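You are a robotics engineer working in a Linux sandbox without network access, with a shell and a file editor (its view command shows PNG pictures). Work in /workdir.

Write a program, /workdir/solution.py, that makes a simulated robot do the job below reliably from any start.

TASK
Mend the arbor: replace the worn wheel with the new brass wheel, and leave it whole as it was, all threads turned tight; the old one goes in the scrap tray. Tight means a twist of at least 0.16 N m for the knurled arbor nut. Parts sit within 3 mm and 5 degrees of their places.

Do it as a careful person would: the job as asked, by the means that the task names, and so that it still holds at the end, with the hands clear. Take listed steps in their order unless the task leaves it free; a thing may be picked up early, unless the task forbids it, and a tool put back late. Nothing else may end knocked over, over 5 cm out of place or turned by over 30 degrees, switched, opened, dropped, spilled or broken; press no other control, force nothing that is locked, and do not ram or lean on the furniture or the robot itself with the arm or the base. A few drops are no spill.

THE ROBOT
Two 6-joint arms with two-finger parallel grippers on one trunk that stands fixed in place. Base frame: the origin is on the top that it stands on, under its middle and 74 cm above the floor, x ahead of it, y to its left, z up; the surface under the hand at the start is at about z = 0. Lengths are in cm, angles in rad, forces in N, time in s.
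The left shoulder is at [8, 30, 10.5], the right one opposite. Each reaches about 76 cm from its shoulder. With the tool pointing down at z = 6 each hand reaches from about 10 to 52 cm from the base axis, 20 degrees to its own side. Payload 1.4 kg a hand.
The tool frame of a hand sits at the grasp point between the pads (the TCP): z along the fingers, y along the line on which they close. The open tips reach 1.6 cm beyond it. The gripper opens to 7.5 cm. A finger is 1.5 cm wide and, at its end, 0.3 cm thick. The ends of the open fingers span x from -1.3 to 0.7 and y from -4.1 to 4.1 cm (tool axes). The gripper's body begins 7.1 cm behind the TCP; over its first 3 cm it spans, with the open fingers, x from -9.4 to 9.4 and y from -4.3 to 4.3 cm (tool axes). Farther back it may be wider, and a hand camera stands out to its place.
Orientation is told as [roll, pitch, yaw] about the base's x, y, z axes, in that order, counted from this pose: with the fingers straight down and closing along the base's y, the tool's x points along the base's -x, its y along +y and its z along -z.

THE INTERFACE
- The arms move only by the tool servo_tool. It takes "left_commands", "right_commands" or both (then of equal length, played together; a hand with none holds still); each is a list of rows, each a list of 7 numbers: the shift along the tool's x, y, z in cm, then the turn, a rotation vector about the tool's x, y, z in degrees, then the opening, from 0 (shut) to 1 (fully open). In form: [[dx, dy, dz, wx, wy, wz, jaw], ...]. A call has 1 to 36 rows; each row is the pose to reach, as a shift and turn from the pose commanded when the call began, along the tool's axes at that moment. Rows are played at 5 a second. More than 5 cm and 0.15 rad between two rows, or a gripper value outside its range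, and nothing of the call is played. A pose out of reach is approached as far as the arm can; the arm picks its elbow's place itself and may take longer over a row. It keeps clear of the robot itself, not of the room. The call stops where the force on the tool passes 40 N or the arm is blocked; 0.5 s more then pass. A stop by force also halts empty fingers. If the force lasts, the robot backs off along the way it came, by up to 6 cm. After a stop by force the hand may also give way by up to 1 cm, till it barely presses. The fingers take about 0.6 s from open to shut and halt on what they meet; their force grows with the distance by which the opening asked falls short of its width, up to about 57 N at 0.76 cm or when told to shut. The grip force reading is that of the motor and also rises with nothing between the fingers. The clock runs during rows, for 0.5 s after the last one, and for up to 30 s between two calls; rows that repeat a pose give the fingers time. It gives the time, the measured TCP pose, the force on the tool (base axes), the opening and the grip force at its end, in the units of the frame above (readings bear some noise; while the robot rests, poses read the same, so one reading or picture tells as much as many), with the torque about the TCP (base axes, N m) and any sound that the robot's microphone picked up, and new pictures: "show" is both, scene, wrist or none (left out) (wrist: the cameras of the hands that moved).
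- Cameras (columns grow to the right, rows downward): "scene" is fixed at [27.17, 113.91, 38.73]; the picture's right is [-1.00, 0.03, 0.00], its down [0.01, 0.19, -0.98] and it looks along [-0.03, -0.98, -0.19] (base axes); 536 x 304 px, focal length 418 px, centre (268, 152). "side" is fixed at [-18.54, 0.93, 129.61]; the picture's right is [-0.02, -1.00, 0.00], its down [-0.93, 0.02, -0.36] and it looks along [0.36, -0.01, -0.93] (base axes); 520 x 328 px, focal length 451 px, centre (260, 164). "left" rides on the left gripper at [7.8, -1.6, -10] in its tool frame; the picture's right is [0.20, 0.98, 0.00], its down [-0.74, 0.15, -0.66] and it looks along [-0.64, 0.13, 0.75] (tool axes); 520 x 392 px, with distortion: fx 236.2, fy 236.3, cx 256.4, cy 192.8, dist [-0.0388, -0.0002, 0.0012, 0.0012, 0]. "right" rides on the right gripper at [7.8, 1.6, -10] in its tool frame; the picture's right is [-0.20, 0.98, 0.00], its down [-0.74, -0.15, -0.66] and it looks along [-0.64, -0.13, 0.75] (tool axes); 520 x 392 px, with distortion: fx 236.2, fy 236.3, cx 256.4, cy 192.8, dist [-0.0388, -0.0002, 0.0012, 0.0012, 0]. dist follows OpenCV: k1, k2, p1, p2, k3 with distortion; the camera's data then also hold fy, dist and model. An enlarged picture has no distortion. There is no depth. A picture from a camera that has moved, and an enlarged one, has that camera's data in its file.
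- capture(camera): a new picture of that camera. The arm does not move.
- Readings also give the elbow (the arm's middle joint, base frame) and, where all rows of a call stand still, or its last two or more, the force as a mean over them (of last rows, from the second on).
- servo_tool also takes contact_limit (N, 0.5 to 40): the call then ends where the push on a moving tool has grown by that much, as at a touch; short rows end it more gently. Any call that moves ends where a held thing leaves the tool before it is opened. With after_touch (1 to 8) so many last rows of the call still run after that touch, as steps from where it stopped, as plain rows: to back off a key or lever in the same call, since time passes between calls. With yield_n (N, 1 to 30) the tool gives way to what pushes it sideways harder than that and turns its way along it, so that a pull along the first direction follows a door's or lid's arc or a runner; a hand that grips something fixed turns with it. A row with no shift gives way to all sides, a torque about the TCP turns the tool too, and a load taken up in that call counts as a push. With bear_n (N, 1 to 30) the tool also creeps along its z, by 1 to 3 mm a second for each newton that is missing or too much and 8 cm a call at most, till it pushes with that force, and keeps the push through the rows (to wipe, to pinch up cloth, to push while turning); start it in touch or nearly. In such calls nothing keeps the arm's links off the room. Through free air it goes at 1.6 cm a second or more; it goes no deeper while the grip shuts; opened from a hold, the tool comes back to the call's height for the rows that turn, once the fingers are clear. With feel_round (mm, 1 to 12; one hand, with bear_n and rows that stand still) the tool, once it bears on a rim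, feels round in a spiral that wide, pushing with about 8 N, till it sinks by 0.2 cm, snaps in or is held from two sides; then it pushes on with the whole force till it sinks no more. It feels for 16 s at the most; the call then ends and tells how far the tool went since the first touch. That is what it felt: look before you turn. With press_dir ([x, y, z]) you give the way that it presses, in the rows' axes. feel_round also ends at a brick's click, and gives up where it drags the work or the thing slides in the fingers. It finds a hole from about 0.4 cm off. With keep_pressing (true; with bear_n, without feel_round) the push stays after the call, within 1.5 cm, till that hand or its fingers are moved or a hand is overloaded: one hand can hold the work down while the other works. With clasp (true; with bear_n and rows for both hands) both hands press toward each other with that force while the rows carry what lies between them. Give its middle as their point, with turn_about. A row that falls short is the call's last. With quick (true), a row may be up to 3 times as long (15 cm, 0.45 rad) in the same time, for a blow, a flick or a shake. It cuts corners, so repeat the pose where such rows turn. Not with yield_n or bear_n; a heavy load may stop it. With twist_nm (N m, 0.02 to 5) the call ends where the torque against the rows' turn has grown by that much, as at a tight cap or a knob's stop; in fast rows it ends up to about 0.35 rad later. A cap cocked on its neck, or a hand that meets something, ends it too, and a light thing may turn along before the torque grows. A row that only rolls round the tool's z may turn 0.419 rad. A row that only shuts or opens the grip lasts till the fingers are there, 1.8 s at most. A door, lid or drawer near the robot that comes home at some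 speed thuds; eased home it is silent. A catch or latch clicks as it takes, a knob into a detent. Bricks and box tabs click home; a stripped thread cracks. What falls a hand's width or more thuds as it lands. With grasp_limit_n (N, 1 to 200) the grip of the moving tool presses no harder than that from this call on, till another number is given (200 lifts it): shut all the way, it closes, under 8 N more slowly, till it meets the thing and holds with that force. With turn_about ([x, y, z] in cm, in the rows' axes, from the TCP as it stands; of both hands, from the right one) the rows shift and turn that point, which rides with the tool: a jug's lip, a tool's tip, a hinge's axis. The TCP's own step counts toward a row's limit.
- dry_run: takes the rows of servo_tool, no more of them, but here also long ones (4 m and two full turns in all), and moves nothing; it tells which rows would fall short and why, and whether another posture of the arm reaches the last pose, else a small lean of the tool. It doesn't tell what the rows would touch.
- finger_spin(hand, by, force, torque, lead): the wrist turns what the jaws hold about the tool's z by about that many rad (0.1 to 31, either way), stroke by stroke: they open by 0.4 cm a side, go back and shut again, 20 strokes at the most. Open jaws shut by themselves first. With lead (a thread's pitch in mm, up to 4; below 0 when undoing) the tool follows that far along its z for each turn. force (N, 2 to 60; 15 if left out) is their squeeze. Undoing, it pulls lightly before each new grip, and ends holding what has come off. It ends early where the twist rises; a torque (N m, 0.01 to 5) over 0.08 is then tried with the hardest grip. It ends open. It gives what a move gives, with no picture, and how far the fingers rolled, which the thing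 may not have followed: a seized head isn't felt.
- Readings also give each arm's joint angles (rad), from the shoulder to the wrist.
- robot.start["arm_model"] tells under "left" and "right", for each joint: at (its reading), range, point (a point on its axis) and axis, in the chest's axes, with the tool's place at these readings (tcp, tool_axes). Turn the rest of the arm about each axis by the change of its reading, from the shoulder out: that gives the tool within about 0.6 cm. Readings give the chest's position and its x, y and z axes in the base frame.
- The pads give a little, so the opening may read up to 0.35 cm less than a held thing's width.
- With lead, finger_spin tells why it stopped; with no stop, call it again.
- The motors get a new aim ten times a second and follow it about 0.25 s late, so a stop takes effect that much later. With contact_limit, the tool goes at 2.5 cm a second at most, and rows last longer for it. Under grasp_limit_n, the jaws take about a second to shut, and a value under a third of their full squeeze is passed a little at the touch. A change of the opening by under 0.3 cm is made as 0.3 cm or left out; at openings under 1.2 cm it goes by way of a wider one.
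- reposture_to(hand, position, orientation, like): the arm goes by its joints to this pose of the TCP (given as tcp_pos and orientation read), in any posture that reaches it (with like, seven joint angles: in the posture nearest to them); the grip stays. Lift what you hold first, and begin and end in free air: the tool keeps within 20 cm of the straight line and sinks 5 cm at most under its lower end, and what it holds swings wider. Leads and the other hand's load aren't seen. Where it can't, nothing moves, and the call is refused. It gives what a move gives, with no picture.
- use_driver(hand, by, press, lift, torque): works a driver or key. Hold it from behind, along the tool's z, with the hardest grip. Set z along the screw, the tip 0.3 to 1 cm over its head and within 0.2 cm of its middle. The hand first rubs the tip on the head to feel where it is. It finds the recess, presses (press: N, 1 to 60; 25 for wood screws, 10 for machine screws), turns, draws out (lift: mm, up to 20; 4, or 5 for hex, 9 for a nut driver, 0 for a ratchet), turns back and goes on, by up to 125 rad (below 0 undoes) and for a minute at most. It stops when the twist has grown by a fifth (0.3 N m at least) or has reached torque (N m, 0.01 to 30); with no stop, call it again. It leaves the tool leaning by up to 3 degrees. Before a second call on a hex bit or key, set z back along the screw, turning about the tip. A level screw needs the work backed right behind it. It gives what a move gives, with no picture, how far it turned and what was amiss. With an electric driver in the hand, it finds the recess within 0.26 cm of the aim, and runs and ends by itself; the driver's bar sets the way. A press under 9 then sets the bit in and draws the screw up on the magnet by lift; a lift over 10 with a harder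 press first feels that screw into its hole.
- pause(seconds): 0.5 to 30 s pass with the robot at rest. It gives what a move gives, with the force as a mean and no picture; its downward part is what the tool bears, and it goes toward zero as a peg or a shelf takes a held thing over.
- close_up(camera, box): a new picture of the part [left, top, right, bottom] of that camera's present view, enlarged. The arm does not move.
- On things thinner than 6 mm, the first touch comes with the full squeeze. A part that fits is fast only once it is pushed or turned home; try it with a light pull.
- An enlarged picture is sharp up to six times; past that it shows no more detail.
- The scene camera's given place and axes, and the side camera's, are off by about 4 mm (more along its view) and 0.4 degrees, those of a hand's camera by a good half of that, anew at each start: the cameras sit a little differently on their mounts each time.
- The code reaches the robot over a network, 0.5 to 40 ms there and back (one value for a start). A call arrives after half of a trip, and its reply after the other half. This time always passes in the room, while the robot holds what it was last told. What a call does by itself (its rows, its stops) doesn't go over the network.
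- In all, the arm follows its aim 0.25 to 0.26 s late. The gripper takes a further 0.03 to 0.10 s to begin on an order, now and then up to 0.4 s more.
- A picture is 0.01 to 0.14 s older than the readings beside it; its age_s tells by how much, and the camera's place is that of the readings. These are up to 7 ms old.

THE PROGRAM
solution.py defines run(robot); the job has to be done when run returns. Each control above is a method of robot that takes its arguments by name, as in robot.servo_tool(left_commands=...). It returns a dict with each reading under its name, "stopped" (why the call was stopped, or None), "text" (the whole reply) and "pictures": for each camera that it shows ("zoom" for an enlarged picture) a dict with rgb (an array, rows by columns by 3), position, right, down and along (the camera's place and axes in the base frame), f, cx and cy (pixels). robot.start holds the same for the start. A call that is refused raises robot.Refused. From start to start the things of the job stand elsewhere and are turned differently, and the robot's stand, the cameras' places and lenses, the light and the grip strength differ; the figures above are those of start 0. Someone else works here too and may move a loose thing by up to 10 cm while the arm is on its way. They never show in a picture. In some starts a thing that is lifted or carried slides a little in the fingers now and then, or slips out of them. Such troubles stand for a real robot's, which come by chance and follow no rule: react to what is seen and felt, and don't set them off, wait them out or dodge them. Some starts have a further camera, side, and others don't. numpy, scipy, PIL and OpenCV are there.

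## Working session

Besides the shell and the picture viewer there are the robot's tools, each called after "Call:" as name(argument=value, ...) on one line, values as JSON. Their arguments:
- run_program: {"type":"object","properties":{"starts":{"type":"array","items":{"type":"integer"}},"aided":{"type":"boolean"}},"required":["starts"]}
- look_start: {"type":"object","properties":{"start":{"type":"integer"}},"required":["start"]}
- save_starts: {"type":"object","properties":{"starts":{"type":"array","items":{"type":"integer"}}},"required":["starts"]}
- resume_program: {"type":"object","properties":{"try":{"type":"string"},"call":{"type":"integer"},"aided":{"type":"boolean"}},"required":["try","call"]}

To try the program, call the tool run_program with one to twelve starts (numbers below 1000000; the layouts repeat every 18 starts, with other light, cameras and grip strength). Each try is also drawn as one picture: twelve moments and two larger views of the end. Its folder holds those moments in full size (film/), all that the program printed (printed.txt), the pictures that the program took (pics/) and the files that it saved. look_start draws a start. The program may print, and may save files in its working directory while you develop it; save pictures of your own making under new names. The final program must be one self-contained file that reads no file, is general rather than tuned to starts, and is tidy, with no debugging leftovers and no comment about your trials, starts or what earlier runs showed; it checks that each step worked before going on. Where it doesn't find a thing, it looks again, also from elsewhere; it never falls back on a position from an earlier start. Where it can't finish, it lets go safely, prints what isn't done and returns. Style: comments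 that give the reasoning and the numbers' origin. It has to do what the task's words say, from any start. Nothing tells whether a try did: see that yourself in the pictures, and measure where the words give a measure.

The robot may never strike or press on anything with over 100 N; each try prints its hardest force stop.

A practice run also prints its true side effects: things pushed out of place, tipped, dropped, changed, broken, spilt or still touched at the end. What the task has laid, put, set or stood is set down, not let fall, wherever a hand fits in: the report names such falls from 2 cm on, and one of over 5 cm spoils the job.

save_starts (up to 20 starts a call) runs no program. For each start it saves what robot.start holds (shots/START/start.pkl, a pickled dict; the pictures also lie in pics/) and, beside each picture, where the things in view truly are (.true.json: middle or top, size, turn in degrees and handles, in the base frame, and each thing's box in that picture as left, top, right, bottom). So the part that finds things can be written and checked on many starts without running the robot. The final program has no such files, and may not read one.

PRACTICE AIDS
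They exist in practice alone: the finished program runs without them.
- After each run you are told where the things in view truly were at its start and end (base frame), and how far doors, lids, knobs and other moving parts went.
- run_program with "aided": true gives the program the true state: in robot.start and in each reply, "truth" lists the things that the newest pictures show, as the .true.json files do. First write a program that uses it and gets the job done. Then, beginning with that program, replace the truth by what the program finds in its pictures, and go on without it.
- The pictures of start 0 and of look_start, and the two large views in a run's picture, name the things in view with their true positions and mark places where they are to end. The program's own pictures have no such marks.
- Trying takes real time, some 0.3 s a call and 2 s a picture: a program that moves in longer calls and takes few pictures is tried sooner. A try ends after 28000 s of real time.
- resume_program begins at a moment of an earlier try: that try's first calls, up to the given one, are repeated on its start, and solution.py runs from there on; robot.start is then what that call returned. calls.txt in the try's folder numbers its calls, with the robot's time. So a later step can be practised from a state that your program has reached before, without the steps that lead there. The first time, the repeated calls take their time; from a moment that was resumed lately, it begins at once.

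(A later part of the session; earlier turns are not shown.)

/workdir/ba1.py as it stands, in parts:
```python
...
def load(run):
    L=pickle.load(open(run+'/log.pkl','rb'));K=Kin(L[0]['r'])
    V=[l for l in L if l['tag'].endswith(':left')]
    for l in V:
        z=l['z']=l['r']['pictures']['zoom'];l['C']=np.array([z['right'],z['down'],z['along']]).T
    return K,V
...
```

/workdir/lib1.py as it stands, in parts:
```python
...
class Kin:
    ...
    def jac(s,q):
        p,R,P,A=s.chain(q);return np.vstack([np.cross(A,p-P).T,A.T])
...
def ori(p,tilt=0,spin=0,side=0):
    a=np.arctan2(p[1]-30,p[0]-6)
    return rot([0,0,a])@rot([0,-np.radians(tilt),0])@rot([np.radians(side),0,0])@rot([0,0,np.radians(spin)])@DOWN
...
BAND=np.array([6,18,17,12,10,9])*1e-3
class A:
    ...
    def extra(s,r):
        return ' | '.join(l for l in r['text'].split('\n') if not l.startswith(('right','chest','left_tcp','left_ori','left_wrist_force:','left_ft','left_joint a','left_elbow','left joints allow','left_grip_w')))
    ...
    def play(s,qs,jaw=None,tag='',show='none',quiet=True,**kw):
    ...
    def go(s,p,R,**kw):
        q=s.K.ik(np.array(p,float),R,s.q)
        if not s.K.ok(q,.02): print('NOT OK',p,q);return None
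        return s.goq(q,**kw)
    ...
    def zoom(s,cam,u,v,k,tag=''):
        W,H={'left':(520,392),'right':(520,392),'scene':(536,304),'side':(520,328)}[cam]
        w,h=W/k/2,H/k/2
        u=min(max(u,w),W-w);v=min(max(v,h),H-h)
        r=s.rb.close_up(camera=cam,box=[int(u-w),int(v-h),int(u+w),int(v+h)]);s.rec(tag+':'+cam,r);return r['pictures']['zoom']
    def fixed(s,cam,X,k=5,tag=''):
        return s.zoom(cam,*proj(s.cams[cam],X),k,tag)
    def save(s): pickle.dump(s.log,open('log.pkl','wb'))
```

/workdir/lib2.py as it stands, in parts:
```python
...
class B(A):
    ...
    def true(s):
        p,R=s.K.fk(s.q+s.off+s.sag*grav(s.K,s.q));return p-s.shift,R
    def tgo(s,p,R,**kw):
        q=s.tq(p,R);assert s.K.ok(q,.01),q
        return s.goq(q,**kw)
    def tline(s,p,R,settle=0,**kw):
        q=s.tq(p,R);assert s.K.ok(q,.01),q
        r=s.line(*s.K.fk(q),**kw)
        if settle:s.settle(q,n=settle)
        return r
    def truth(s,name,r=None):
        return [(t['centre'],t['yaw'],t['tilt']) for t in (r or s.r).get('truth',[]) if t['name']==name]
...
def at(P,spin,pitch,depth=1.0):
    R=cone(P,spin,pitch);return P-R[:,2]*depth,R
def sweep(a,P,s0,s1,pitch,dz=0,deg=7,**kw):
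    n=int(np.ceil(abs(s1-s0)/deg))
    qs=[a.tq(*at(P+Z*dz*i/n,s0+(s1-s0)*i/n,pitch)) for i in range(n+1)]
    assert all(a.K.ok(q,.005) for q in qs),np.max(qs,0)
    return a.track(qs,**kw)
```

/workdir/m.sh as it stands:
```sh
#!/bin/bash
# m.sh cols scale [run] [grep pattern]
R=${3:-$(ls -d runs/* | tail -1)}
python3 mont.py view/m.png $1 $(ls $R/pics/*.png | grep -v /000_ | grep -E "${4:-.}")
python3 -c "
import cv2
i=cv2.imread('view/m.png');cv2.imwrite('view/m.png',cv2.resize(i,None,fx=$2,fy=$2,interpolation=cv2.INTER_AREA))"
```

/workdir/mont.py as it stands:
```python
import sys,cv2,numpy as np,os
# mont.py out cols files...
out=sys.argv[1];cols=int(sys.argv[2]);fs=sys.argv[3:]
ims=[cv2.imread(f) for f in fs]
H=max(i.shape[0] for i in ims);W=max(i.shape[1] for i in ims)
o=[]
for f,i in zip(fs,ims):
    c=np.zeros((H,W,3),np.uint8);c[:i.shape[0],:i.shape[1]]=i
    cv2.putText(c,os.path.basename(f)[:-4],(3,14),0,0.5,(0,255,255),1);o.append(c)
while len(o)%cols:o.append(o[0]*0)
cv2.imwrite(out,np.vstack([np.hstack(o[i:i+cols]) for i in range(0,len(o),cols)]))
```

Call:
run_program(starts=[16], aided=true)

```text
start 16: the program crashed; ended at 243 s after 107 calls; force stops 0; side effects: ab nut is still touched; picture: runs/006_start16/film.png
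truly, at the start (base frame, cm): arbor flange middle [26.5, 5.0, 5.5], turned -90.0 degrees; steel wire wheel middle [26.5, 5.0, 6.5], turned -90.0 degrees; arbor spacer middle [26.5, 5.0, 7.7], turned -90.0 degrees; brass wheel middle [35.5, 8.4, 0.6], turned -8.0 degrees; arbor spacer middle [26.5, 5.0, 10.1], turned -90.0 degrees; stripping disc middle [26.5, 5.0, 11.4], turned -90.0 degrees; arbor flange middle [26.5, 5.0, 12.5], turned -90.0 degrees; knurled arbor nut middle [26.5, 5.0, 13.8], turned -90.0 degrees; worn wheel middle [26.5, 5.0, 8.9], turned -90.0 degrees; scrap top [20.5, -9.7, 0.4], turned -116.0 degrees; pedal body middle [35.5, 30.5, 3.9], turned -90.0 degrees; pedal dust cap middle [27.5, 28.2, 1.1], turned -90.0 degrees; pedal reflector middle [21.0, 45.6, 3.7], turned -90.0 degrees; pedal leaflet middle [57.4, 51.0, 13.3], turned -90.0 degrees; pedal reflector middle [21.0, 49.2, 3.7], turned -90.0 degrees; arbor leaflet middle [51.5, 3.0, 13.3], turned -89.0 degrees
truly, at the end (base frame, cm): arbor flange middle [26.5, 5.0, 5.5], turned -90.0 degrees; steel wire wheel middle [26.5, 5.0, 6.5], turned -90.0 degrees; arbor spacer middle [26.5, 5.0, 7.7], turned -90.0 degrees; brass wheel middle [35.5, 8.4, 0.6], turned -8.0 degrees; arbor spacer middle [26.5, 5.0, 10.1], turned -90.0 degrees; stripping disc middle [26.5, 5.0, 11.4], turned -90.0 degrees; arbor flange middle [26.5, 5.0, 12.5], turned -90.0 degrees; knurled arbor nut middle [26.5, 5.0, 13.8], turned -89.0 degrees; worn wheel middle [26.5, 5.0, 8.9], turned -90.0 degrees; scrap top [20.5, -9.7, 0.4], turned -116.0 degrees; scrap tray middle [20.5, -9.7, 1.4], turned -116.0 degrees; arbor leaflet middle [51.5, 3.0, 13.3], turned -89.0 degrees; pedal dust cap middle [27.5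, 28.2, 1.1], turned -90.0 degrees; pedal body middle [35.5, 30.5, 3.9], turned -90.0 degrees; pedal reflector middle [21.0, 45.6, 3.7], turned -90.0 degrees
, 5.0, 13.8], -89.0, 0)]
7 124.2 3.12 [([26.5, 5.0, 13.8], -89.0, 0)] [-0.04 -0.02 -0.17] pull [-0.01  0.03  0.07] [-2.3  2.3 -8.9] [([26.5, 5.0, 13.8], -89.0, 0)]
8 139.1 3.12 [([26.5, 5.0, 13.8], -89.0, 0)] [-0.22 -0.04 -0.17] pull [-0.02  0.07  0.08] [ -4.    3.3 -10.6] [([26.5, 5.0, 13.8], -89.0, 0)]
9 154.1 3.12 [([26.5, 5.0, 13.8], -89.0, 0)] [-0.06 -0.05 -0.18] pull [0.03 0.11 0.06] [ -2.4   2.5 -10.5] [([26.5, 5.0, 13.8], -89.0, 0)]
10 169.4 3.12 [([26.5, 5.0, 13.8], -89.0, 0)] [-0.05 -0.05 -0.17] pull [0.   0.05 0.06] [-1.8  3.2 -9.4] [([26.5, 5.0, 13.8], -89.0, 0)]
11 184.4 3.12 [([26.5, 5.0, 13.8], -89.0, 0)] [-0.25 -0.06 -0.17] pull [0.03 0.07 0.07] [-2.   1.3 -7.9] [([26.5, 5.0, 13.8], -89.0, 0)]
12 199.3 3.12 [([26.5, 5.0, 13.8], -89.0, 0)] [-0.23 -0.05 -0.09] pull [0.01 0.05 0.08] [-2.6  2.1 -7.6] [([26.5, 5.0, 13.8], -89.0, 0)]
13 214.4 3.12 [([26.5, 5.0, 13.8], -89.0, 0)] [-0.28 -0.08 -0.09] pull [0.04 0.07 0.07] [-3.2  1.8 -9.4] [([26.5, 5.0, 13.8], -89.0, 0)]
14 229.3 3.12 [([26.5, 5.0, 13.8], -89.0, 0)] [-0.3  -0.07 -0.1 ] pull [0.01 0.07 0.07] [-2.8  2.6 -8.2] [([26.5, 5.0, 13.8], -89.0, 0)]
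 p [28.51  5.11 15.16] lag [  3  -4   8  85 -47 213] F [-0.4 -0.2  0.1] T [ 0.01 -0.03  0.06] w 0.26 time_s: 242.9 | left_gripper_force: 0.0 | stopped in row 18 (left hand): the held thing left the tool; the commanded pose is now the measured one
Traceback (most recent call last):
  File "solution.py", line 142, in run
    a.tline(*at(N+(z+.5)*Z,H,T),relax=False);p1=a.true()[0]
    ~~~~~~~^^^^^^^^^^^^^^^^^^^^^^^^^^^^^^^^^
  File "solution.py", line 113, in tline
    r=s.line(*s.K.fk(q),**kw)
  File "solution.py", line 83, in line
    return s.track(qs,relax,**kw)
           ~~~~~~~^^^^^^^^^^^^^^^
  File "solution.py", line 87, in track
    return s.play(list(c)+([c[-1],qs[-1]] if relax else []),**kw)
           ~~~~~~^^^^^^^^^^^^^^^^^^^^^^^^^^^^^^^^^^^^^^^^^^^^^^^^
  File "solution.py", line 56, in play
    r=s.rb.servo_tool(left_commands=rows,show=show if k+36>=len(qs) else 'none',**kw)
Refused: row 1 steps farther than a row can; nothing moved
```

```bash
cd /workdir; ./m.sh 4 0.7
```

```text
(no output)
```

View /workdir/view/m.png

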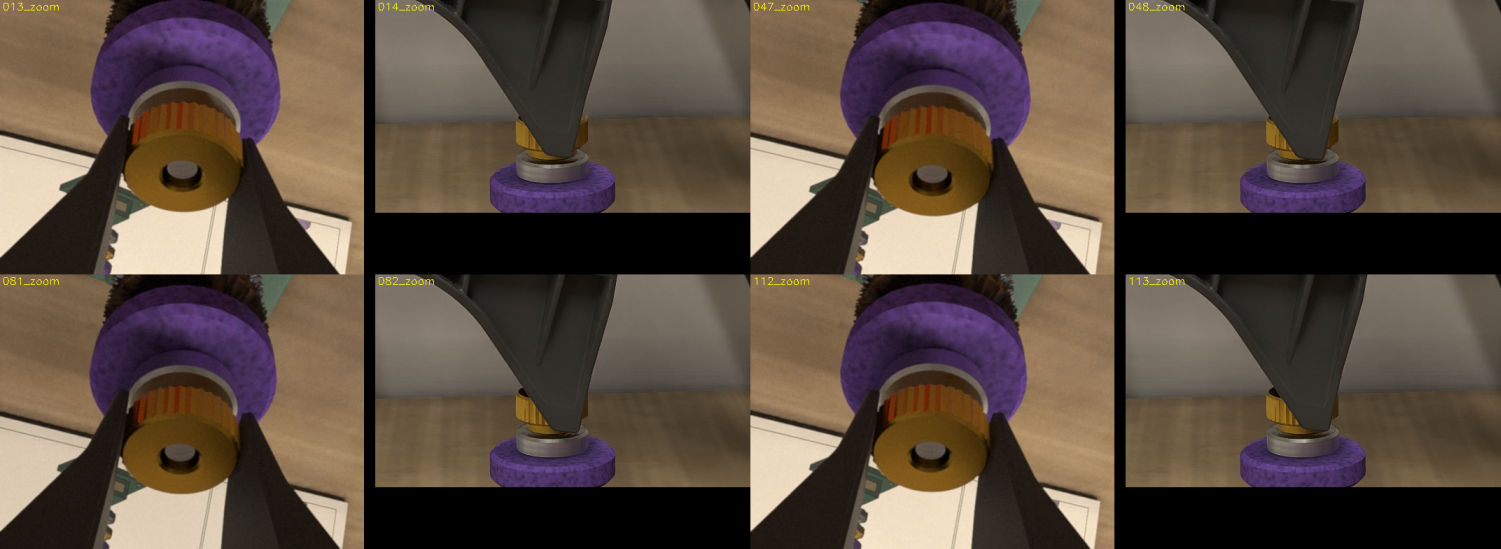

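```bash
cd /workdir; cat > showlog.py <<'E'
import sys,glob
from lib1 import *
run=sorted(glob.glob('runs/*'))[-1] if sys.argv[1]=='-' else sys.argv[1]
L=pickle.load(open(run+'/log.pkl','rb'))
for i,l in list(enumerate(L))[int(sys.argv[2]):int(sys.argv[3])]:
    if ':' in l['tag']: continue
    print(i,l['r']['time_s'],l['p'],l['q'][[3,5]],((l['aim']-l['q'])*1e3).round().astype(int),l['F'],l['T'],l['w'],l['r']['left_gripper_force'])
E
python3 showlog.py - 5 22; python3 showlog.py - 108 120
```

```text
Traceback (most recent call last):
  File "/workdir/showlog.py", line 4, in <module>
    L=pickle.load(open(run+'/log.pkl','rb'))
                  ~~~~^^^^^^^^^^^^^^^^^^^^^
FileNotFoundError: [Errno 2] No such file or directory: 'runs/006_start16/log.pkl'
Traceback (most recent call last):
  File "/workdir/showlog.py", line 4, in <module>
    L=pickle.load(open(run+'/log.pkl','rb'))
                  ~~~~^^^^^^^^^^^^^^^^^^^^^
FileNotFoundError: [Errno 2] No such file or directory: 'runs/006_start16/log.pkl'
```

```bash
cd /workdir; cat >> lib2.py <<'E'
def run(robot):
    a=B(robot)
    try: main(a)
    finally: a.save()
E
cat > exp3.py <<'E'
def main(a):
    N=np.array([26.5,5,0]);nm='knurled arbor nut'
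    a.go([36,29,22],ori([36,29],16))
    a.tgo(N+18*Z,ori(N,10),jaw=.6)
    z=14.0;H=60;T=10
    a.tline(*at(N+13.9*Z,0,0),settle=2)
    a.play([a.aim],jaw=0,grasp_limit_n=40,quiet=False)
    for k in range(14):
        q=a.aim.copy();q[5]+=.015;a.play([q,q,q]);print(k,round((a.aim-a.q)[5]*1e3),a.q[5].round(3),a.T[2],a.truth(nm)[0][1],end=' | ')
    for k in range(3):
        q=a.aim.copy();q[5]+=.14;a.play([q,q,q]);print(k,round((a.aim-a.q)[5]*1e3),a.q[5].round(3),a.T[2],a.truth(nm)[0][1],end=' | ')
    print()
    a.play([a.aim],jaw=.6)
    a.tline(*at(N+z*Z,-H,T),settle=2)
    for k in range(30):
        a.play([a.aim],jaw=0,grasp_limit_n=20)
        w=a.w
        sweep(a,N+z*Z,-H,H,T,.05);z+=.05
        t=a.truth(nm);p0=a.true()[0]
        a.tline(*at(N+(z+.4)*Z,H,T),relax=False);p1=a.true()[0]
        print(k,t[0][0][2],t[0][1],p0-at(N+z*Z,H,T)[0],'pull',(p1-p0)[2].round(2),a.F[2])
        if k%6==0: a.zoom('left',260,160,3);a.fixed('scene',N+15*Z,6)
        if a.truth(nm)[0][0][2]-t[0][0][2]>.15:break
        a.tline(*at(N+z*Z,H,T))
        a.play([a.aim],jaw=.6)
        z=t[0][0][2]+.17
        sweep(a,N+z*Z,H,-H,T)
    a.tline(*at(N+(z+.8)*Z,H,T+4));print(a.truth(nm))
    a.zoom('left',260,160,3);a.fixed('scene',N+15*Z,6)
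E
cat lib1.py lib2.py exp3.py > solution.py
```

```text
(no output)
```

Call:
run_program(starts=[16], aided=true)

```text
start 16: the program ran to its end; ended at 299 s after 141 calls; force stops 0; side effects: ab nut is still touched; picture: runs/007_start16/film.png
truly, at the start (base frame, cm): arbor flange middle [26.5, 5.0, 5.5], turned -90.0 degrees; steel wire wheel middle [26.5, 5.0, 6.5], turned -90.0 degrees; arbor spacer middle [26.5, 5.0, 7.7], turned -90.0 degrees; brass wheel middle [35.5, 8.4, 0.6], turned -8.0 degrees; arbor spacer middle [26.5, 5.0, 10.1], turned -90.0 degrees; stripping disc middle [26.5, 5.0, 11.4], turned -90.0 degrees; arbor flange middle [26.5, 5.0, 12.5], turned -90.0 degrees; knurled arbor nut middle [26.5, 5.0, 13.8], turned -90.0 degrees; worn wheel middle [26.5, 5.0, 8.9], turned -90.0 degrees; scrap top [20.5, -9.7, 0.4], turned -116.0 degrees; pedal body middle [35.5, 30.5, 3.9], turned -90.0 degrees; pedal dust cap middle [27.5, 28.2, 1.1], turned -90.0 degrees; pedal reflector middle [21.0, 45.6, 3.7], turned -90.0 degrees; pedal leaflet middle [57.4, 51.0, 13.3], turned -90.0 degrees; pedal reflector middle [21.0, 49.2, 3.7], turned -90.0 degrees; arbor leaflet middle [51.5, 3.0, 13.3], turned -89.0 degrees
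truly, at the end (base frame, cm): arbor flange middle [26.5, 5.0, 5.5], turned -90.0 degrees; steel wire wheel middle [26.5, 5.0, 6.5], turned -90.0 degrees; arbor spacer middle [26.5, 5.0, 7.7], turned -90.0 degrees; brass wheel middle [35.5, 8.4, 0.6], turned -8.0 degrees; arbor spacer middle [26.5, 5.0, 10.1], turned -90.0 degrees; stripping disc middle [26.5, 5.0, 11.4], turned -90.0 degrees; arbor flange middle [26.5, 5.0, 12.5], turned -90.0 degrees; knurled arbor nut middle [26.6, 5.0, 15.2], turned -69.0 degrees; worn wheel middle [26.5, 5.0, 8.9], turned -90.0 degrees; scrap top [20.5, -9.7, 0.4], turned -116.0 degrees; scrap tray middle [20.5, -9.7, 1.4], turned -116.0 degrees; arbor leaflet middle [51.5, 3.0, 13.3], turned -89.0 degrees; pedal dust cap middle [27.5, 28.2, 1.1], turned -90.0 degrees; pedal body middle [35.5, 30.5, 3.9], turned -90.0 degrees; pedal reflector middle [21.0, 45.6, 3.7], turned -90.0 degrees
 p [26.5   5.25 14.82] lag [ 0 -1  0  1  5 -3] F [-1.1  0.1  0.8] T [ 0.05 -0.01  0.02] w 3.08 time_s: 10.8 | left_mean force: [0.48, -0.73, 0.04] | left_gripper_force: 39.8
0 11 -0.029 0.0 -90.0 | 1 23 -0.026 -0.12 -90.0 | 2 32 -0.02 -0.18 -90.0 | 3 32 -0.005 -0.15 -90.0 | 4 31 0.011 -0.16 -90.0 | 5 36 0.021 -0.21 -90.0 | 6 39 0.033 -0.24 -90.0 | 7 45 0.042 -0.25 -90.0 | 8 50 0.052 -0.3 -90.0 | 9 54 0.064 -0.35 -90.0 | 10 50 0.083 -0.32 -89.0 | 11 57 0.09 -0.32 -89.0 | 12 55 0.108 -0.31 -88.0 | 13 56 0.121 -0.36 -87.0 | 0 66 0.252 -0.29 -80.0 | 1 59 0.398 -0.22 -71.0 | 2 54 0.543 -0.11 -62.0 | 
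0 13.9 56.0 [-0.08 -0.01 -0.18] pull 0.05 -7.0
1 13.9 174.0 [-0.15 -0.03 -0.15] pull 0.06 -8.8
2 14.0 -67.0 [-0.16 -0.04 -0.2 ] pull 0.02 -8.2
3 14.0 53.0 [-0.13 -0.03 -0.19] pull 0.04 -7.5
4 14.1 172.0 [-0.14 -0.02 -0.18] pull 0.05 -9.0
5 14.1 -68.0 [-0.17 -0.03 -0.15] pull 0.06 -7.4
6 14.2 52.0 [-0.16 -0.04 -0.07] pull 0.0 -8.3
7 14.2 171.0 [-0.2  -0.05 -0.12] pull 0.07 -6.5
8 14.3 -69.0 [-0.18 -0.05 -0.15] pull 0.03 -6.8
9 14.3 51.0 [-0.18 -0.07 -0.04] pull 0.04 -4.7
10 14.4 171.0 [-0.18 -0.05 -0.1 ] pull 0.04 -5.2
11 14.4 -69.0 [-0.17 -0.06 -0.03] pull 0.05 -5.6
12 14.5 51.0 [-0.19 -0.04 -0.14] pull 0.05 -4.1
13 14.5 170.0 [-0.19 -0.04 -0.1 ] pull 0.04 -4.9
14 14.6 -70.0 [-0.19 -0.06 -0.12] pull 0.05 -8.7
15 14.6 50.0 [-0.23 -0.05 -0.04] pull 0.05 -5.6
16 14.7 170.0 [-0.18 -0.05 -0.13] pull 0.05 -6.1
17 14.7 -70.0 [-0.13 -0.04 -0.11] pull 0.47 -2.7
[([26.6, 5.0, 15.2], -69.0, 3)]
```

```bash
cd /workdir; ./m.sh 4 0.7
```

```text
(no output)
```

View /workdir/view/m.png

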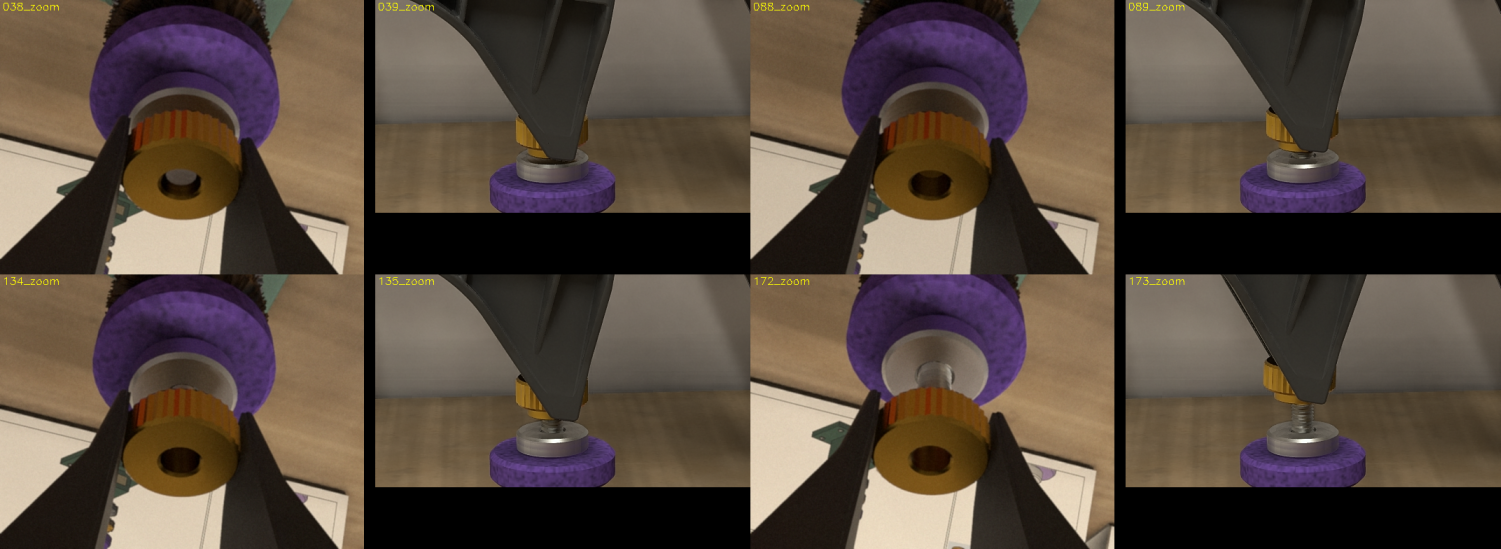

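```bash
cd /workdir; tail -4 runs/007_start16/calls.txt; cat > exp4.py <<'E'
def main(a):
    N=np.array([26.5,5,0]);nm='knurled arbor nut';a.jaw=0
    H=60;T=11
    z=14.7+.17
    a.tline(*at(N+(z+.7)*Z,H,T+3),settle=2);print(a.truth(nm))
    a.tline(*at(N+(z-.4)*Z,H,T),step=.2,relax=False);print(a.truth(nm),a.F,a.true()[0]-at(N+z*Z,H,T)[0])
    for k in range(17):
        a.play([a.aim],jaw=0,grasp_limit_n=20)
        sweep(a,N+(z-(.3 if k==0 else 0))*Z,H,-H,T,-.05);z-=.05
        t=a.truth(nm);p0=a.true()[0]
        if k<2:
            a.tline(*at(N+(z+.4)*Z,-H,T),relax=False);p1=a.true()[0];print('pull',p1-p0,a.truth(nm))
            a.tline(*at(N+z*Z,-H,T))
        if k<3 or k>14:print(k,t,p0-at(N+z*Z,-H,T)[0],a.extra(a.r))
        a.play([a.aim],jaw=.6)
        z=t[0][0][2]+.17
        sweep(a,N+z*Z,-H,H,T)
    a.tline(*at(N+13.95*Z,60,0),settle=2)
    a.play([a.aim],jaw=0,grasp_limit_n=200,quiet=False)
    for k in range(45):
        q=a.aim.copy();q[5]-=.14 if k<8 else .04;r=a.play([q,q,q]);print(round((a.aim-a.q)[5]*1e3),a.q[5].round(2),a.T[2],a.truth(nm)[0][1],[v for k,v in r.items() if 'sound' in k] or '',end=' | ')
        if r['stopped']:break
    print(a.r['text'])
E
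cat lib1.py lib2.py exp4.py > solution.py
```

```text
138 297.4 s servo_tool
139 298.9 s servo_tool
140 298.9 s close_up
141 299.0 s close_up
```

Call:
resume_program(try="007_start16", call=139, aided=true)

```text
start 16: the program ran to its end; ended at 570 s after 125 calls; force stops 0; side effects: ab nut is still touched; picture: runs/008_start16/film.png
truly, at the start (base frame, cm): arbor flange middle [26.5, 5.0, 5.5], turned -90.0 degrees; steel wire wheel middle [26.5, 5.0, 6.5], turned -90.0 degrees; arbor spacer middle [26.5, 5.0, 7.7], turned -90.0 degrees; brass wheel middle [35.5, 8.4, 0.6], turned -8.0 degrees; arbor spacer middle [26.5, 5.0, 10.1], turned -90.0 degrees; stripping disc middle [26.5, 5.0, 11.4], turned -90.0 degrees; arbor flange middle [26.5, 5.0, 12.5], turned -90.0 degrees; knurled arbor nut middle [26.5, 5.0, 13.8], turned -90.0 degrees; worn wheel middle [26.5, 5.0, 8.9], turned -90.0 degrees; scrap top [20.5, -9.7, 0.4], turned -116.0 degrees; pedal body middle [35.5, 30.5, 3.9], turned -90.0 degrees; pedal dust cap middle [27.5, 28.2, 1.1], turned -90.0 degrees; pedal reflector middle [21.0, 45.6, 3.7], turned -90.0 degrees; pedal leaflet middle [57.4, 51.0, 13.3], turned -90.0 degrees; pedal reflector middle [21.0, 49.2, 3.7], turned -90.0 degrees; arbor leaflet middle [51.5, 3.0, 13.3], turned -89.0 degrees
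truly, at the end (base frame, cm): arbor flange middle [26.5, 5.0, 5.5], turned -90.0 degrees; steel wire wheel middle [26.5, 5.0, 6.5], turned -90.0 degrees; arbor spacer middle [26.5, 5.0, 7.7], turned -90.0 degrees; brass wheel middle [35.5, 8.4, 0.6], turned -8.0 degrees; arbor spacer middle [26.5, 5.0, 10.1], turned -90.0 degrees; stripping disc middle [26.5, 5.0, 11.4], turned -90.0 degrees; arbor flange middle [26.5, 5.0, 12.5], turned -90.0 degrees; knurled arbor nut middle [26.5, 5.0, 13.9], turned -96.0 degrees; worn wheel middle [26.5, 5.0, 8.9], turned -90.0 degrees; scrap top [20.5, -9.7, 0.4], turned -116.0 degrees; scrap tray middle [20.5, -9.7, 1.4], turned -116.0 degrees; arbor leaflet middle [51.5, 3.0, 13.3], turned -89.0 degrees; pedal dust cap middle [27.5, 28.2, 1.1], turned -90.0 degrees; pedal body middle [35.5, 30.5, 3.9], turned -90.0 degrees; pedal reflector middle [21.0, 45.6, 3.7], turned -90.0 degrees
.01] [([26.5, 5.0, 14.7], 55.0, 0)]
1 [([26.5, 5.0, 14.7], 55.0, 0)] [-0.01 -0.2   0.23] time_s: 328.3 | left_gripper_force: 19.7
2 [([26.5, 5.0, 14.6], -64.0, 0)] [-0.1  -0.2   0.23] time_s: 340.3 | left_gripper_force: 20.1
15 [([26.5, 5.0, 14.0], -174.0, 0)] [-0.12 -0.24  0.25] time_s: 496.0 | left_gripper_force: 18.8
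16 [([26.5, 5.0, 13.9], 68.0, 0)] [-0.09 -0.13  0.3 ] time_s: 508.0 | left_gripper_force: 18.9
 p [26.78  5.26 15.29] lag [ -1  11   1   8 -13  -8] F [ 1.1 -0.9  0.1] T [0.03 0.05 0.03] w 3.1 time_s: 519.6 | left_mean force: [0.25, -0.33, -0.06] | left_gripper_force: 50.8
-39 0.8 0.1 62.0  | -48 0.67 0.08 54.0  | -50 0.53 0.05 45.0  | -56 0.4 0.08 37.0  | -65 0.27 0.1 29.0  | -73 0.14 0.13 20.0  | -75 -0.0 0.07 12.0  | -80 -0.14 0.1 3.0  | -79 -0.18 0.11 1.0  | -81 -0.22 0.13 -2.0  | -76 -0.26 0.11 -4.0  | -77 -0.3 0.14 -7.0  | -81 -0.34 0.09 -9.0  | -80 -0.38 0.12 -12.0  | -81 -0.42 0.12 -14.0  | -77 -0.46 0.08 -17.0  | -78 -0.5 0.15 -19.0  | -80 -0.54 0.08 -22.0  | -80 -0.58 0.12 -24.0  | -79 -0.62 0.14 -26.0  | -81 -0.66 0.15 -29.0  | -81 -0.7 0.13 -31.0  | -75 -0.74 0.13 -34.0  | -76 -0.78 0.08 -36.0  | -74 -0.82 0.09 -39.0  | -73 -0.86 0.08 -41.0  | -75 -0.9 0.1 -44.0  | -71 -0.95 0.12 -46.0  | -69 -0.99 0.11 -49.0  | -65 -1.03 0.11 -52.0  | -68 -1.07 0.08 -54.0  | -63 -1.11 0.11 -57.0  | -63 -1.15 0.1 -60.0  | -61 -1.2 0.06 -63.0  | -45 -1.25 0.09 -69.0  | -48 -1.29 0.08 -73.0  | -46 -1.33 0.06 -76.0  | -47 -1.37 0.04 -79.0  | -43 -1.41 0.02 -82.0  | -46 -1.45 0.08 -84.0  | -42 -1.49 0.06 -87.0  | -36 -1.54 0.09 -89.0  | -41 -1.58 0.07 -91.0  | -33 -1.62 0.1 -94.0  | -35 -1.66 0.04 -96.0  | time_s: 570.5
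left_tcp_pos: [27.31, 5.42, 15.04]
left_orientation: [-0.061, -0.332, -2.457]
left_wrist_force: [-13.0, -8.4, 2.6]
left_mean force: [-13.41, -8.32, 2.58]
left_ft_torque: [-0.26, 0.18, 0.04]
left_grip_width: 3.06
left_gripper_force: 51.4
left_joint angles: [0.822, 0.279, 0.0, 1.388, 1.562, 1.246, -1.66]
left_elbow: [12.29, 23.2, 35.9]
right_tcp_pos: [39.76, -29.43, 12.46]
right_orientation: [0.01, 0.012, -0.002]
right_wrist_force: [-0.4, 0.1, 0.2]
right_mean force: [0.08, -0.14, 0.37]
right_ft_torque: [-0.04, -0.02, 0.0]
right_grip_width: 7.5
right_gripper_force: 0.0
right_joint angles: [0.01, 0.442, 0.0, 1.286, 1.424, 1.56, 0.012]
right_elbow: [19.29, -29.92, 34.39]
left joints allow a turn about the tool's z of: [0.349, -1.396]
chest position: [-0.0, 0.01, 10.49]
chest axes: [[1.0, 0.0, 0.0001], [0.0, 1.0, 0.0], [-0.0001, 0.0, 1.0]]
```

```bash
cd /workdir; head -8 runs/008_start16/printed.txt | cut -c1-250; python3 - <<'E'
from lib1 import *
L=pickle.load(open('runs/008_start16/log.pkl','rb'))
print(L[0]['r']['arm_model']['left']['at'])
for i,l in enumerate(L):
    if i<3 or (i>73 and (i<82 or i%5==0)): print(i,l['r']['time_s'],l['p'],l['qr'],((l['aim']-l['q'])*1e3).round().astype(int),l['F'],l['w'])
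E
```

```text
[([26.9, 5.2, 15.6], -69.0, 5)]
[([27.0, 5.2, 15.3], -69.0, 3)] [-0.7 -0.2  5.1] [0.21 0.13 0.42]
pull [-0.27  0.33 -0.  ] [([26.6, 4.8, 15.2], 173.0, 3)]
0 [([26.9, 4.4, 15.3], 173.0, 3)] [ 0.44 -0.4   0.46] time_s: 313.6 | left_gripper_force: 19.5
pull [0.01 0.01 0.01] [([26.5, 5.0, 14.7], 55.0, 0)]
1 [([26.5, 5.0, 14.7], 55.0, 0)] [-0.01 -0.2   0.23] time_s: 328.3 | left_gripper_force: 19.7
2 [([26.5, 5.0, 14.6], -64.0, 0)] [-0.1  -0.2   0.23] time_s: 340.3 | left_gripper_force: 20.1
15 [([26.5, 5.0, 14.0], -174.0, 0)] [-0.12 -0.24  0.25] time_s: 496.0 | left_gripper_force: 18.8
[0.00995, 0.43284, 0.00017, 1.32889, 1.38666, 1.55893, 0.01257]
0 298.9 [26.14  5.18 16.25] [0.86 0.18 1.46 1.39 1.74 0.99] [0 0 0 0 0 0] [ 0.4 -1.3  0.8] 3.08
1 300.5 [26.31  5.36 16.54] [0.87 0.16 1.47 1.38 1.76 1.  ] [ -2   6  -5   4 -10  -1] [ 0.3 -1.7  0.4] 3.08
2 302.0 [26.32  5.37 16.54] [0.86 0.16 1.47 1.38 1.76 1.  ] [ -2   4  -3   1 -10  -1] [-0.3 -0.1 -0.4] 3.08
74 508.0 [26.57  5.28 15.33] [ 0.89  0.18  1.5   1.35  1.38 -1.03] [ -3   8   2   4   1 -22] [-0.6  0.9  2. ] 3.15
75 508.9 [26.7   5.34 15.34] [ 0.89  0.18  1.5   1.35  1.38 -1.03] [ -3  10   0   7  -6 -12] [ 0.2  0.8 -0.9] 4.53
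76 513.9 [26.53  5.16 15.34] [0.84 0.18 1.5  1.34 1.71 0.98] [-2 10  1 10 -9  3] [-1.   1.3  0.1] 4.53
77 515.7 [26.78  5.32 15.24] [0.76 0.28 1.4  1.45 1.56 0.92] [ -2  14  -4  11 -19 -10] [-1.6  1.5 -1.6] 4.53
78 517.2 [26.74  5.25 15.34] [0.76 0.28 1.39 1.45 1.55 0.91] [ -3  12   1   8 -15  -6] [0.1 0.1 0.1] 4.53
79 518.7 [26.75  5.33 15.24] [0.75 0.28 1.39 1.45 1.55 0.91] [  0  11  -1   7 -14  -6] [-0.3 -1.2 -0.3] 4.53
80 519.6 [26.78  5.26 15.29] [0.75 0.28 1.39 1.45 1.55 0.91] [ -1  11   1   8 -13  -8] [ 1.1 -0.9  0.1] 3.1
81 520.8 [26.8   5.32 15.25] [0.76 0.28 1.39 1.44 1.55 0.8 ] [ -6   9   2  22  -7 -39] [-0.5 -2.2  1.3] 3.1
85 525.3 [26.86  5.45 15.14] [0.79 0.28 1.39 1.38 1.48 0.27] [-31  10   1  73  56 -65] [-4.6 -7.8  0.1] 3.15
90 531.0 [26.95  5.43 15.08] [ 0.81  0.28  1.39  1.38  1.4  -0.22] [-50  11   1  80 142 -81] [-9.5 -9.9  0.6] 3.17
95 536.6 [26.97  5.44 15.05] [ 0.81  0.28  1.39  1.39  1.36 -0.42] [-54  10   2  68 183 -81] [ -9.8 -10.3   1.5] 3.17
100 542.3 [27.    5.42 15.03] [ 0.81  0.28  1.39  1.41  1.32 -0.62] [-58  11   2  51 220 -79] [-11.4 -10.3   0.5] 3.17
105 547.9 [27.03  5.4  15.03] [ 0.81  0.28  1.39  1.43  1.29 -0.82] [-60  11   4  27 254 -74] [-12.1 -10.1   0.2] 3.17
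110 553.5 [27.12  5.34 15.02] [ 0.82  0.28  1.39  1.46  1.26 -1.03] [-61  12   5   1 282 -65] [-12.2 -11.7   3.1] 3.17
115 559.2 [27.17  5.39 15.04] [ 0.82  0.28  1.39  1.49  1.25 -1.25] [-66  13   6 -37 291 -45] [-13.4  -9.6   3.4] 3.12
120 564.8 [27.26  5.47 15.05] [ 0.82  0.28  1.39  1.53  1.25 -1.45] [-66  15   5 -70 294 -46] [-14.4 -10.8   4.3] 3.08
125 570.5 [27.31  5.42 15.04] [ 0.82  0.28  1.39  1.56  1.25 -1.66] [ -66   13    7 -107  295  -35] [-13.   -8.4   2.6] 3.06
```

```bash
cd /workdir; python3 - <<'E'
from lib1 import *
for run in ['runs/004_start16','runs/004_start5','runs/004_start10','runs/007_start16','runs/008_start16']:
    L=pickle.load(open(run+'/log.pkl','rb'));K=Kin(L[0]['r'])
    L=[l for l in L if ':' not in l['tag']]
    lag=np.array([l['aim']-l['q'] for l in L]);tau=np.array([-K.jac(l['q']).T@np.r_[np.array(l['r'].get('left_mean force',l['F']))/100,l['T']] for l in L])
    o=[]
    for j in range(6):
        c=np.polyfit(tau[:,j],lag[:,j],1);o.append([1/c[0],c[1]*1e3,1e3*np.std(lag[:,j]-np.polyval(c,tau[:,j]))])
    o=np.array(o).T;print(run,'kp',o[0].round(1),'bias',o[1].round(1),'res',o[2].round(1))
    if '007' in run:
        e=(lag-tau/[80,80,80,10,10,10])*1e3
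        for i in list(range(0,8))+list(range(22,40))+[80,81,82,130,131]: print(i,(lag[i]*1e3).round(),tau[i].round(2))
E
```

```text
runs/004_start16 kp [  558.7 -2117.9    88.1  -761.6    85.3   -53.7] bias [-0.1  0.3 -0.1 -1.1 -1.4  0.8] res [ 3.5 11.8  4.7  8.8  6.4  8.4]
runs/004_start5 kp [ 179.6  -76.2  116.  -473.   195.4  -32.1] bias [ 0.4 -1.3  0.3 -1.5  0.1  1.2] res [3.5 7.9 5.3 9.5 5.7 8.3]
runs/004_start10 kp [ 468.7  -75.9  100.6 -804.5  112.  -100.8] bias [ 0.5  0.  -0.  -1.4 -0.6  0.3] res [ 4.2 10.2  6.3  8.1  5.5  8.1]
runs/007_start16 kp [ 95.8 151.6  83.8 -50.9  14.5   8.8] bias [-1.5 -4.  -0.6 -1.9 -0.6 -1.9] res [3.  3.7 5.  6.7 6.6 6.1]
0 [0. 0. 0. 0. 0. 0.] [ 0.12  0.1   0.17  0.13 -0.02 -0.01]
1 [  5. -16.   9.  10.   7.  -9.] [ 0.06  0.38  0.58  0.36 -0.01 -0.02]
2 [  7.  14.   7. -14.  -5. -11.] [-0.42  0.22 -0.2  -0.39  0.14 -0.1 ]
3 [ 2.  1.  0.  1. -4.  0.] [ 0.25 -0.27 -0.85 -0.64 -0.16  0.02]
4 [ 1. -4. -1.  1. -4.  0.] [ 0.16 -0.04 -0.09 -0.08 -0.05  0.07]
5 [ 1. -2.  1.  2. -4.  0.] [-0.16  0.17  0.09 -0.06  0.1  -0.06]
6 [ 0. -1. -0.  1.  5. -3.] [-0.01 -0.06  0.15  0.17 -0.02 -0.02]
7 [ 1. -0. -1.  2.  5. 11.] [ 0.   -0.07  0.02  0.06  0.04 -0.  ]
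22 [ 20.  -1.   1.  -8. -53.  59.] [ 1.97  0.39 -0.07 -0.15 -0.47  0.53]
23 [ 26.  -1.  -1. -19. -74.  54.] [ 2.44  0.37  0.18  0.2  -0.73  0.42]
24 [ 16.  -0.  -0. -16. -56.  33.] [ 1.67  0.2   0.14  0.04 -0.83  0.27]
25 [-2. -3. -4.  0. -5. -9.] [ 0.04 -0.71 -1.07 -0.45 -0.03 -0.09]
26 [-2. -3.  3.  1. -1. -2.] [-0.15 -0.17  0.05  0.17  0.07  0.01]
27 [-1. -2. -6.  2. -1. -2.] [-0.12 -0.08 -0.09 -0.02  0.05 -0.03]
28 [-2. -2. -5.  4. -3. -1.] [-0.07 -0.2  -0.25 -0.1   0.05 -0.  ]
29 [-2. -3. -3.  2.  2. 10.] [-0.09  0.33  0.07 -0.2   0.07  0.11]
30 [ -7. -20. -36.  25.  10.   9.] [-0.34 -1.98 -2.5  -0.85  0.03  0.23]
31 [-3. -2. -4.  1. -1. -2.] [ 0.08 -0.32 -0.33 -0.06 -0.   -0.01]
32 [-1. -3. -4.  1.  1. -0.] [-0.1  -0.28 -0.38 -0.1   0.07 -0.03]
33 [  0.  -3.  -2.   2.  -4. -14.] [ 0.03  0.04 -0.14 -0.13 -0.04 -0.07]
34 [  1.  -2.  -3.   1.  -4. -12.] [ 0.05 -0.13 -0.07  0.03 -0.01 -0.03]
35 [-4. -4. -2. -1.  1.  8.] [-0.08  0.47  0.3  -0.13  0.05  0.08]
36 [ -9. -19. -35.  22.   9.   7.] [-0.2  -2.46 -3.19 -1.13 -0.03  0.19]
37 [-4. -3. -2. -3.  0. -3.] [-0.28 -0.19 -0.17 -0.04  0.1  -0.02]
38 [-4. -3. -2. -3.  0. -2.] [-0.01 -0.19 -0.38 -0.22 -0.03  0.03]
39 [ -3.  -5.  -3.   2.  -7. -11.] [ 0.15 -0.19  0.    0.15 -0.07 -0.01]
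80 [-5. -4. -2. -2.  2. -0.] [-0.08 -0.3  -0.27 -0.03  0.05  0.02]
81 [ 1. -5.  4. -2. -5. -8.] [-0.05 -0.3  -0.35 -0.09  0.01 -0.02]
82 [ 3. -3.  1. -5. -1. -5.] [ 0.02  0.14  0.22  0.08  0.08 -0.04]
130 [ 1. -4. -0. -3. -1. -8.] [ 0.13 -0.09 -0.11 -0.1  -0.01 -0.07]
131 [-2. -4.  0. -2.  6. 12.] [-0.25  0.54  0.31 -0.11  0.15  0.05]
runs/008_start16 kp [ 87.2 409.5 128.2  18.9  10.2   8. ] bias [ -0.4  10.2  -0.3  16.9 -11.1  -6.6] res [ 2.5  4.6  4.  30.1  7.7  6.7]
```

```bash
cd /workdir; cat >> lib2.py <<'E'
def dither(a,q,n=10):
    s=np.array([1,1,-1,1,1,1])
    return a.play([q+s*BAND*(1.9-1.1*i/n)*(-1)**i for i in range(n) for _ in range(2)]+[q])
def tr(a,name):
    T=a.truth(name);p=a.true()[0]
    if not T:return None
    t=min(T,key=lambda t:np.linalg.norm(t[0]-p));return (*t[0],t[2])
E
cat > exp5.py <<'E'
def main(a):
    N=np.array([26.5,5,0]);a.jaw=0;T=10
    a.tline(*at(N+17*Z,60,14));dither(a,a.aim.copy());print('bias',(a.aim-a.q)*1e3);a.aim=a.q.copy()
    def put(S,h,name):
        S=np.array([*S,0.])
        a.tgo(*at(S+17*Z,0,T+3));a.tline(*at(S+(h+1)*Z,0,T),step=2);a.zoom('left',260,160,3)
        a.tline(*at(S+(h-.4)*Z,0,T),step=.2,relax=False);print('put',a.true()[0]-at(S+h*Z,0,T)[0],a.F,tr(a,name))
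        a.play([a.q]);a.play([a.aim],jaw=1);a.tline(*at(S+(h+3)*Z,0,T));a.zoom('left',260,140,3)
        a.tline(*at(S+17*Z,0,T+3),step=2);a.zoom('left',260,160,1)
    put([25.9,20.7],1.1,'knurled arbor nut')
    for name,zb,S in [('arbor flange',12.0,[10.6,8.5]),('stripping disc',10.7,[33.2,17.3]),('arbor spacer',9.5,[13.5,2]),('worn wheel',8.3,[19,23])]:
        a.tgo(*at(N+17*Z,0,T+3),jaw=1);a.zoom('left',260,120,3);h=.75
        a.tline(*at(N+(zb+h)*Z,0,T),settle=2)
        a.play([a.aim],jaw=0,grasp_limit_n=20)
        a.tline(*at(N+(14.9+h)*Z,0,T),step=.4);print(name,a.w,tr(a,name),a.true()[0]-at(N+(14.9+h)*Z,0,T)[0])
        a.zoom('left',260,150,2.5)
        u=ori(N)[:,0];v=ori(N)[:,1]
        if name!='worn wheel':
          for dx,dy in [(0,0),(.15,0),(-.15,0),(0,.15),(0,-.15),(.25,0),(-.25,0),(0,.25),(0,-.25),(.35,0),(0,.35)]:
            P=N+u*dx+v*dy
            a.tline(*at(P+(14.7+h)*Z,0,T),settle=2);t0=tr(a,name)
            a.tline(*at(P+(13.6+h)*Z,0,T),step=.15,relax=False);t1=tr(a,name)
            print(' ',dx,dy,np.array(t0)-[*N,0],np.array(t1)-[*N,0],a.F[2],(a.true()[0]-at(P+(13.6+h)*Z,0,T)[0])[2].round(2))
            a.tline(*at(P+(14.8+h)*Z,0,T))
        a.tline(*at(N+17*Z,0,T+3));a.fixed('scene',N+14*Z,6)
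        put(S,h,name)
    a.tgo(*at(N+17*Z,0,T+3),jaw=1);a.zoom('left',260,120,3);a.fixed('scene',N+13*Z,10)
    for j in (0,.5,1): a.play([a.aim],jaw=j);a.zoom('left',260,160,3)
E
cat lib1.py lib2.py exp5.py > solution.py
```

```text
(no output)
```

Call:
resume_program(try="007_start16", call=139, aided=true)

```text
start 16: the program crashed; ended at 429 s after 76 calls; force stops 0; side effects: ab flange is still touched; picture: runs/009_start16/film.png
truly, at the start (base frame, cm): arbor flange middle [26.5, 5.0, 5.5], turned -90.0 degrees; steel wire wheel middle [26.5, 5.0, 6.5], turned -90.0 degrees; arbor spacer middle [26.5, 5.0, 7.7], turned -90.0 degrees; brass wheel middle [35.5, 8.4, 0.6], turned -8.0 degrees; arbor spacer middle [26.5, 5.0, 10.1], turned -90.0 degrees; stripping disc middle [26.5, 5.0, 11.4], turned -90.0 degrees; arbor flange middle [26.5, 5.0, 12.5], turned -90.0 degrees; knurled arbor nut middle [26.5, 5.0, 13.8], turned -90.0 degrees; worn wheel middle [26.5, 5.0, 8.9], turned -90.0 degrees; scrap top [20.5, -9.7, 0.4], turned -116.0 degrees; pedal body middle [35.5, 30.5, 3.9], turned -90.0 degrees; pedal dust cap middle [27.5, 28.2, 1.1], turned -90.0 degrees; pedal reflector middle [21.0, 45.6, 3.7], turned -90.0 degrees; pedal leaflet middle [57.4, 51.0, 13.3], turned -90.0 degrees; pedal reflector middle [21.0, 49.2, 3.7], turned -90.0 degrees; arbor leaflet middle [51.5, 3.0, 13.3], turned -89.0 degrees
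truly, at the end (base frame, cm): arbor flange middle [26.5, 5.0, 5.5], turned -90.0 degrees; steel wire wheel middle [26.5, 5.0, 6.5], turned -90.0 degrees; arbor spacer middle [26.5, 5.0, 7.7], turned -90.0 degrees; brass wheel middle [35.5, 8.4, 0.6], turned -8.0 degrees; arbor spacer middle [26.5, 5.0, 10.1], turned -90.0 degrees; stripping disc middle [26.5, 5.0, 11.4], turned -90.0 degrees; arbor flange middle [26.6, 5.0, 16.8], turned -94.0 degrees; knurled arbor nut middle [26.5, 20.6, 0.9], turned -103.0 degrees; worn wheel middle [26.5, 5.0, 8.9], turned -90.0 degrees; scrap top [20.5, -9.7, 0.4], turned -116.0 degrees; scrap tray middle [20.5, -9.7, 1.4], turned -116.0 degrees; arbor leaflet middle [51.5, 3.0, 13.3], turned -89.0 degrees; pedal dust cap middle [27.5, 28.2, 1.1], turned -90.0 degrees; pedal body middle [35.5, 30.5, 3.9], turned -90.0 degrees; small green bearing middle [21.0, 34.5, 1.7], turned -90.0 degrees; knurled axle nut middle [27.5, 34.5, 0.6], turned -90.0 degrees
bias [ -1.45   7.63 -10.49  10.86 -13.22  -5.04]
put [-0.11  0.03 -0.17] [-0.1 -1.3  4.3] (26.5, 20.6, 0.9, 0)
arbor flange 3.08 (26.6, 4.9, 15.4, 0) [ 0.03 -0.09  0.13]
  0 0 [ 0.   0.1 15.   1. ] [ 0.1  0.  14.   0. ] 2.8 0.11
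  0.15 0 [ 0.   0.2 15.   0. ] [ 0.   0.  14.2  0. ] 1.5 0.3
  -0.15 0 [ 0.2 -0.2 15.2  0. ] [ 0.2 -0.1 14.8  0. ] 6.5 0.86
  0 0.15 [ 0.2  0.  15.1  1. ] [ 0.   0.  14.1  1. ] 1.5 0.18
  0 -0.15 [ 0.1 -0.1 15.1  1. ] [ 0.1  0.  14.   2. ] 1.8 0.09
  0.25 0 [-0.1  0.2 15.1  2. ] [ 0.   0.1 14.1  1. ] 1.3 0.21
  -0.25 0 [ 0.2 -0.2 15.2  1. ] [ 0.3 -0.3 14.8  7. ] 7.4 0.78
  0 0.25 [ 0.2  0.2 15.1  8. ] [ 0.2  0.1 14.9  7. ] 4.8 0.87
  0 -0.25 [-0.1  0.  15.   8. ] [ 0.   0.  14.1  8. ] 3.5 0.17
  0.35 0 [-0.1  0.2 15.2  8. ] [-0.1  0.2 14.9  6. ] 6.3 0.91
  0 0.35 [ 0.3  0.2 15.1  8. ] [ 0.4  0.2 14.9  7. ] 7.7 0.88
Traceback (most recent call last):
  File "solution.py", line 132, in run
    try: main(a)
         ~~~~^^^
  File "solution.py", line 165, in main
    a.tline(*at(N+17*Z,0,T+3));a.fixed('scene',N+14*Z,6)
                               ~~~~~~~^^^^^^^^^^^^^^^^^^
  File "solution.py", line 96, in fixed
    return s.zoom(cam,*proj(s.cams[cam],X),k,tag)
                            ~~~~~~^^^^^
KeyError: 'scene'
```

```bash
cd /workdir; head -24 $(ls -d runs/* | tail -1)/printed.txt; ./m.sh 6 0.55
```

```text
bias [ -1.45   7.63 -10.49  10.86 -13.22  -5.04]
put [-0.11  0.03 -0.17] [-0.1 -1.3  4.3] (26.5, 20.6, 0.9, 0)
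arbor flange 3.08 (26.6, 4.9, 15.4, 0) [ 0.03 -0.09  0.13]
  0 0 [ 0.   0.1 15.   1. ] [ 0.1  0.  14.   0. ] 2.8 0.11
  0.15 0 [ 0.   0.2 15.   0. ] [ 0.   0.  14.2  0. ] 1.5 0.3
  -0.15 0 [ 0.2 -0.2 15.2  0. ] [ 0.2 -0.1 14.8  0. ] 6.5 0.86
  0 0.15 [ 0.2  0.  15.1  1. ] [ 0.   0.  14.1  1. ] 1.5 0.18
  0 -0.15 [ 0.1 -0.1 15.1  1. ] [ 0.1  0.  14.   2. ] 1.8 0.09
  0.25 0 [-0.1  0.2 15.1  2. ] [ 0.   0.1 14.1  1. ] 1.3 0.21
  -0.25 0 [ 0.2 -0.2 15.2  1. ] [ 0.3 -0.3 14.8  7. ] 7.4 0.78
  0 0.25 [ 0.2  0.2 15.1  8. ] [ 0.2  0.1 14.9  7. ] 4.8 0.87
  0 -0.25 [-0.1  0.  15.   8. ] [ 0.   0.  14.1  8. ] 3.5 0.17
  0.35 0 [-0.1  0.2 15.2  8. ] [-0.1  0.2 14.9  6. ] 6.3 0.91
  0 0.35 [ 0.3  0.2 15.1  8. ] [ 0.4  0.2 14.9  7. ] 7.7 0.88
Traceback (most recent call last):
  File "solution.py", line 132, in run
    try: main(a)
         ~~~~^^^
  File "solution.py", line 165, in main
    a.tline(*at(N+17*Z,0,T+3));a.fixed('scene',N+14*Z,6)
```

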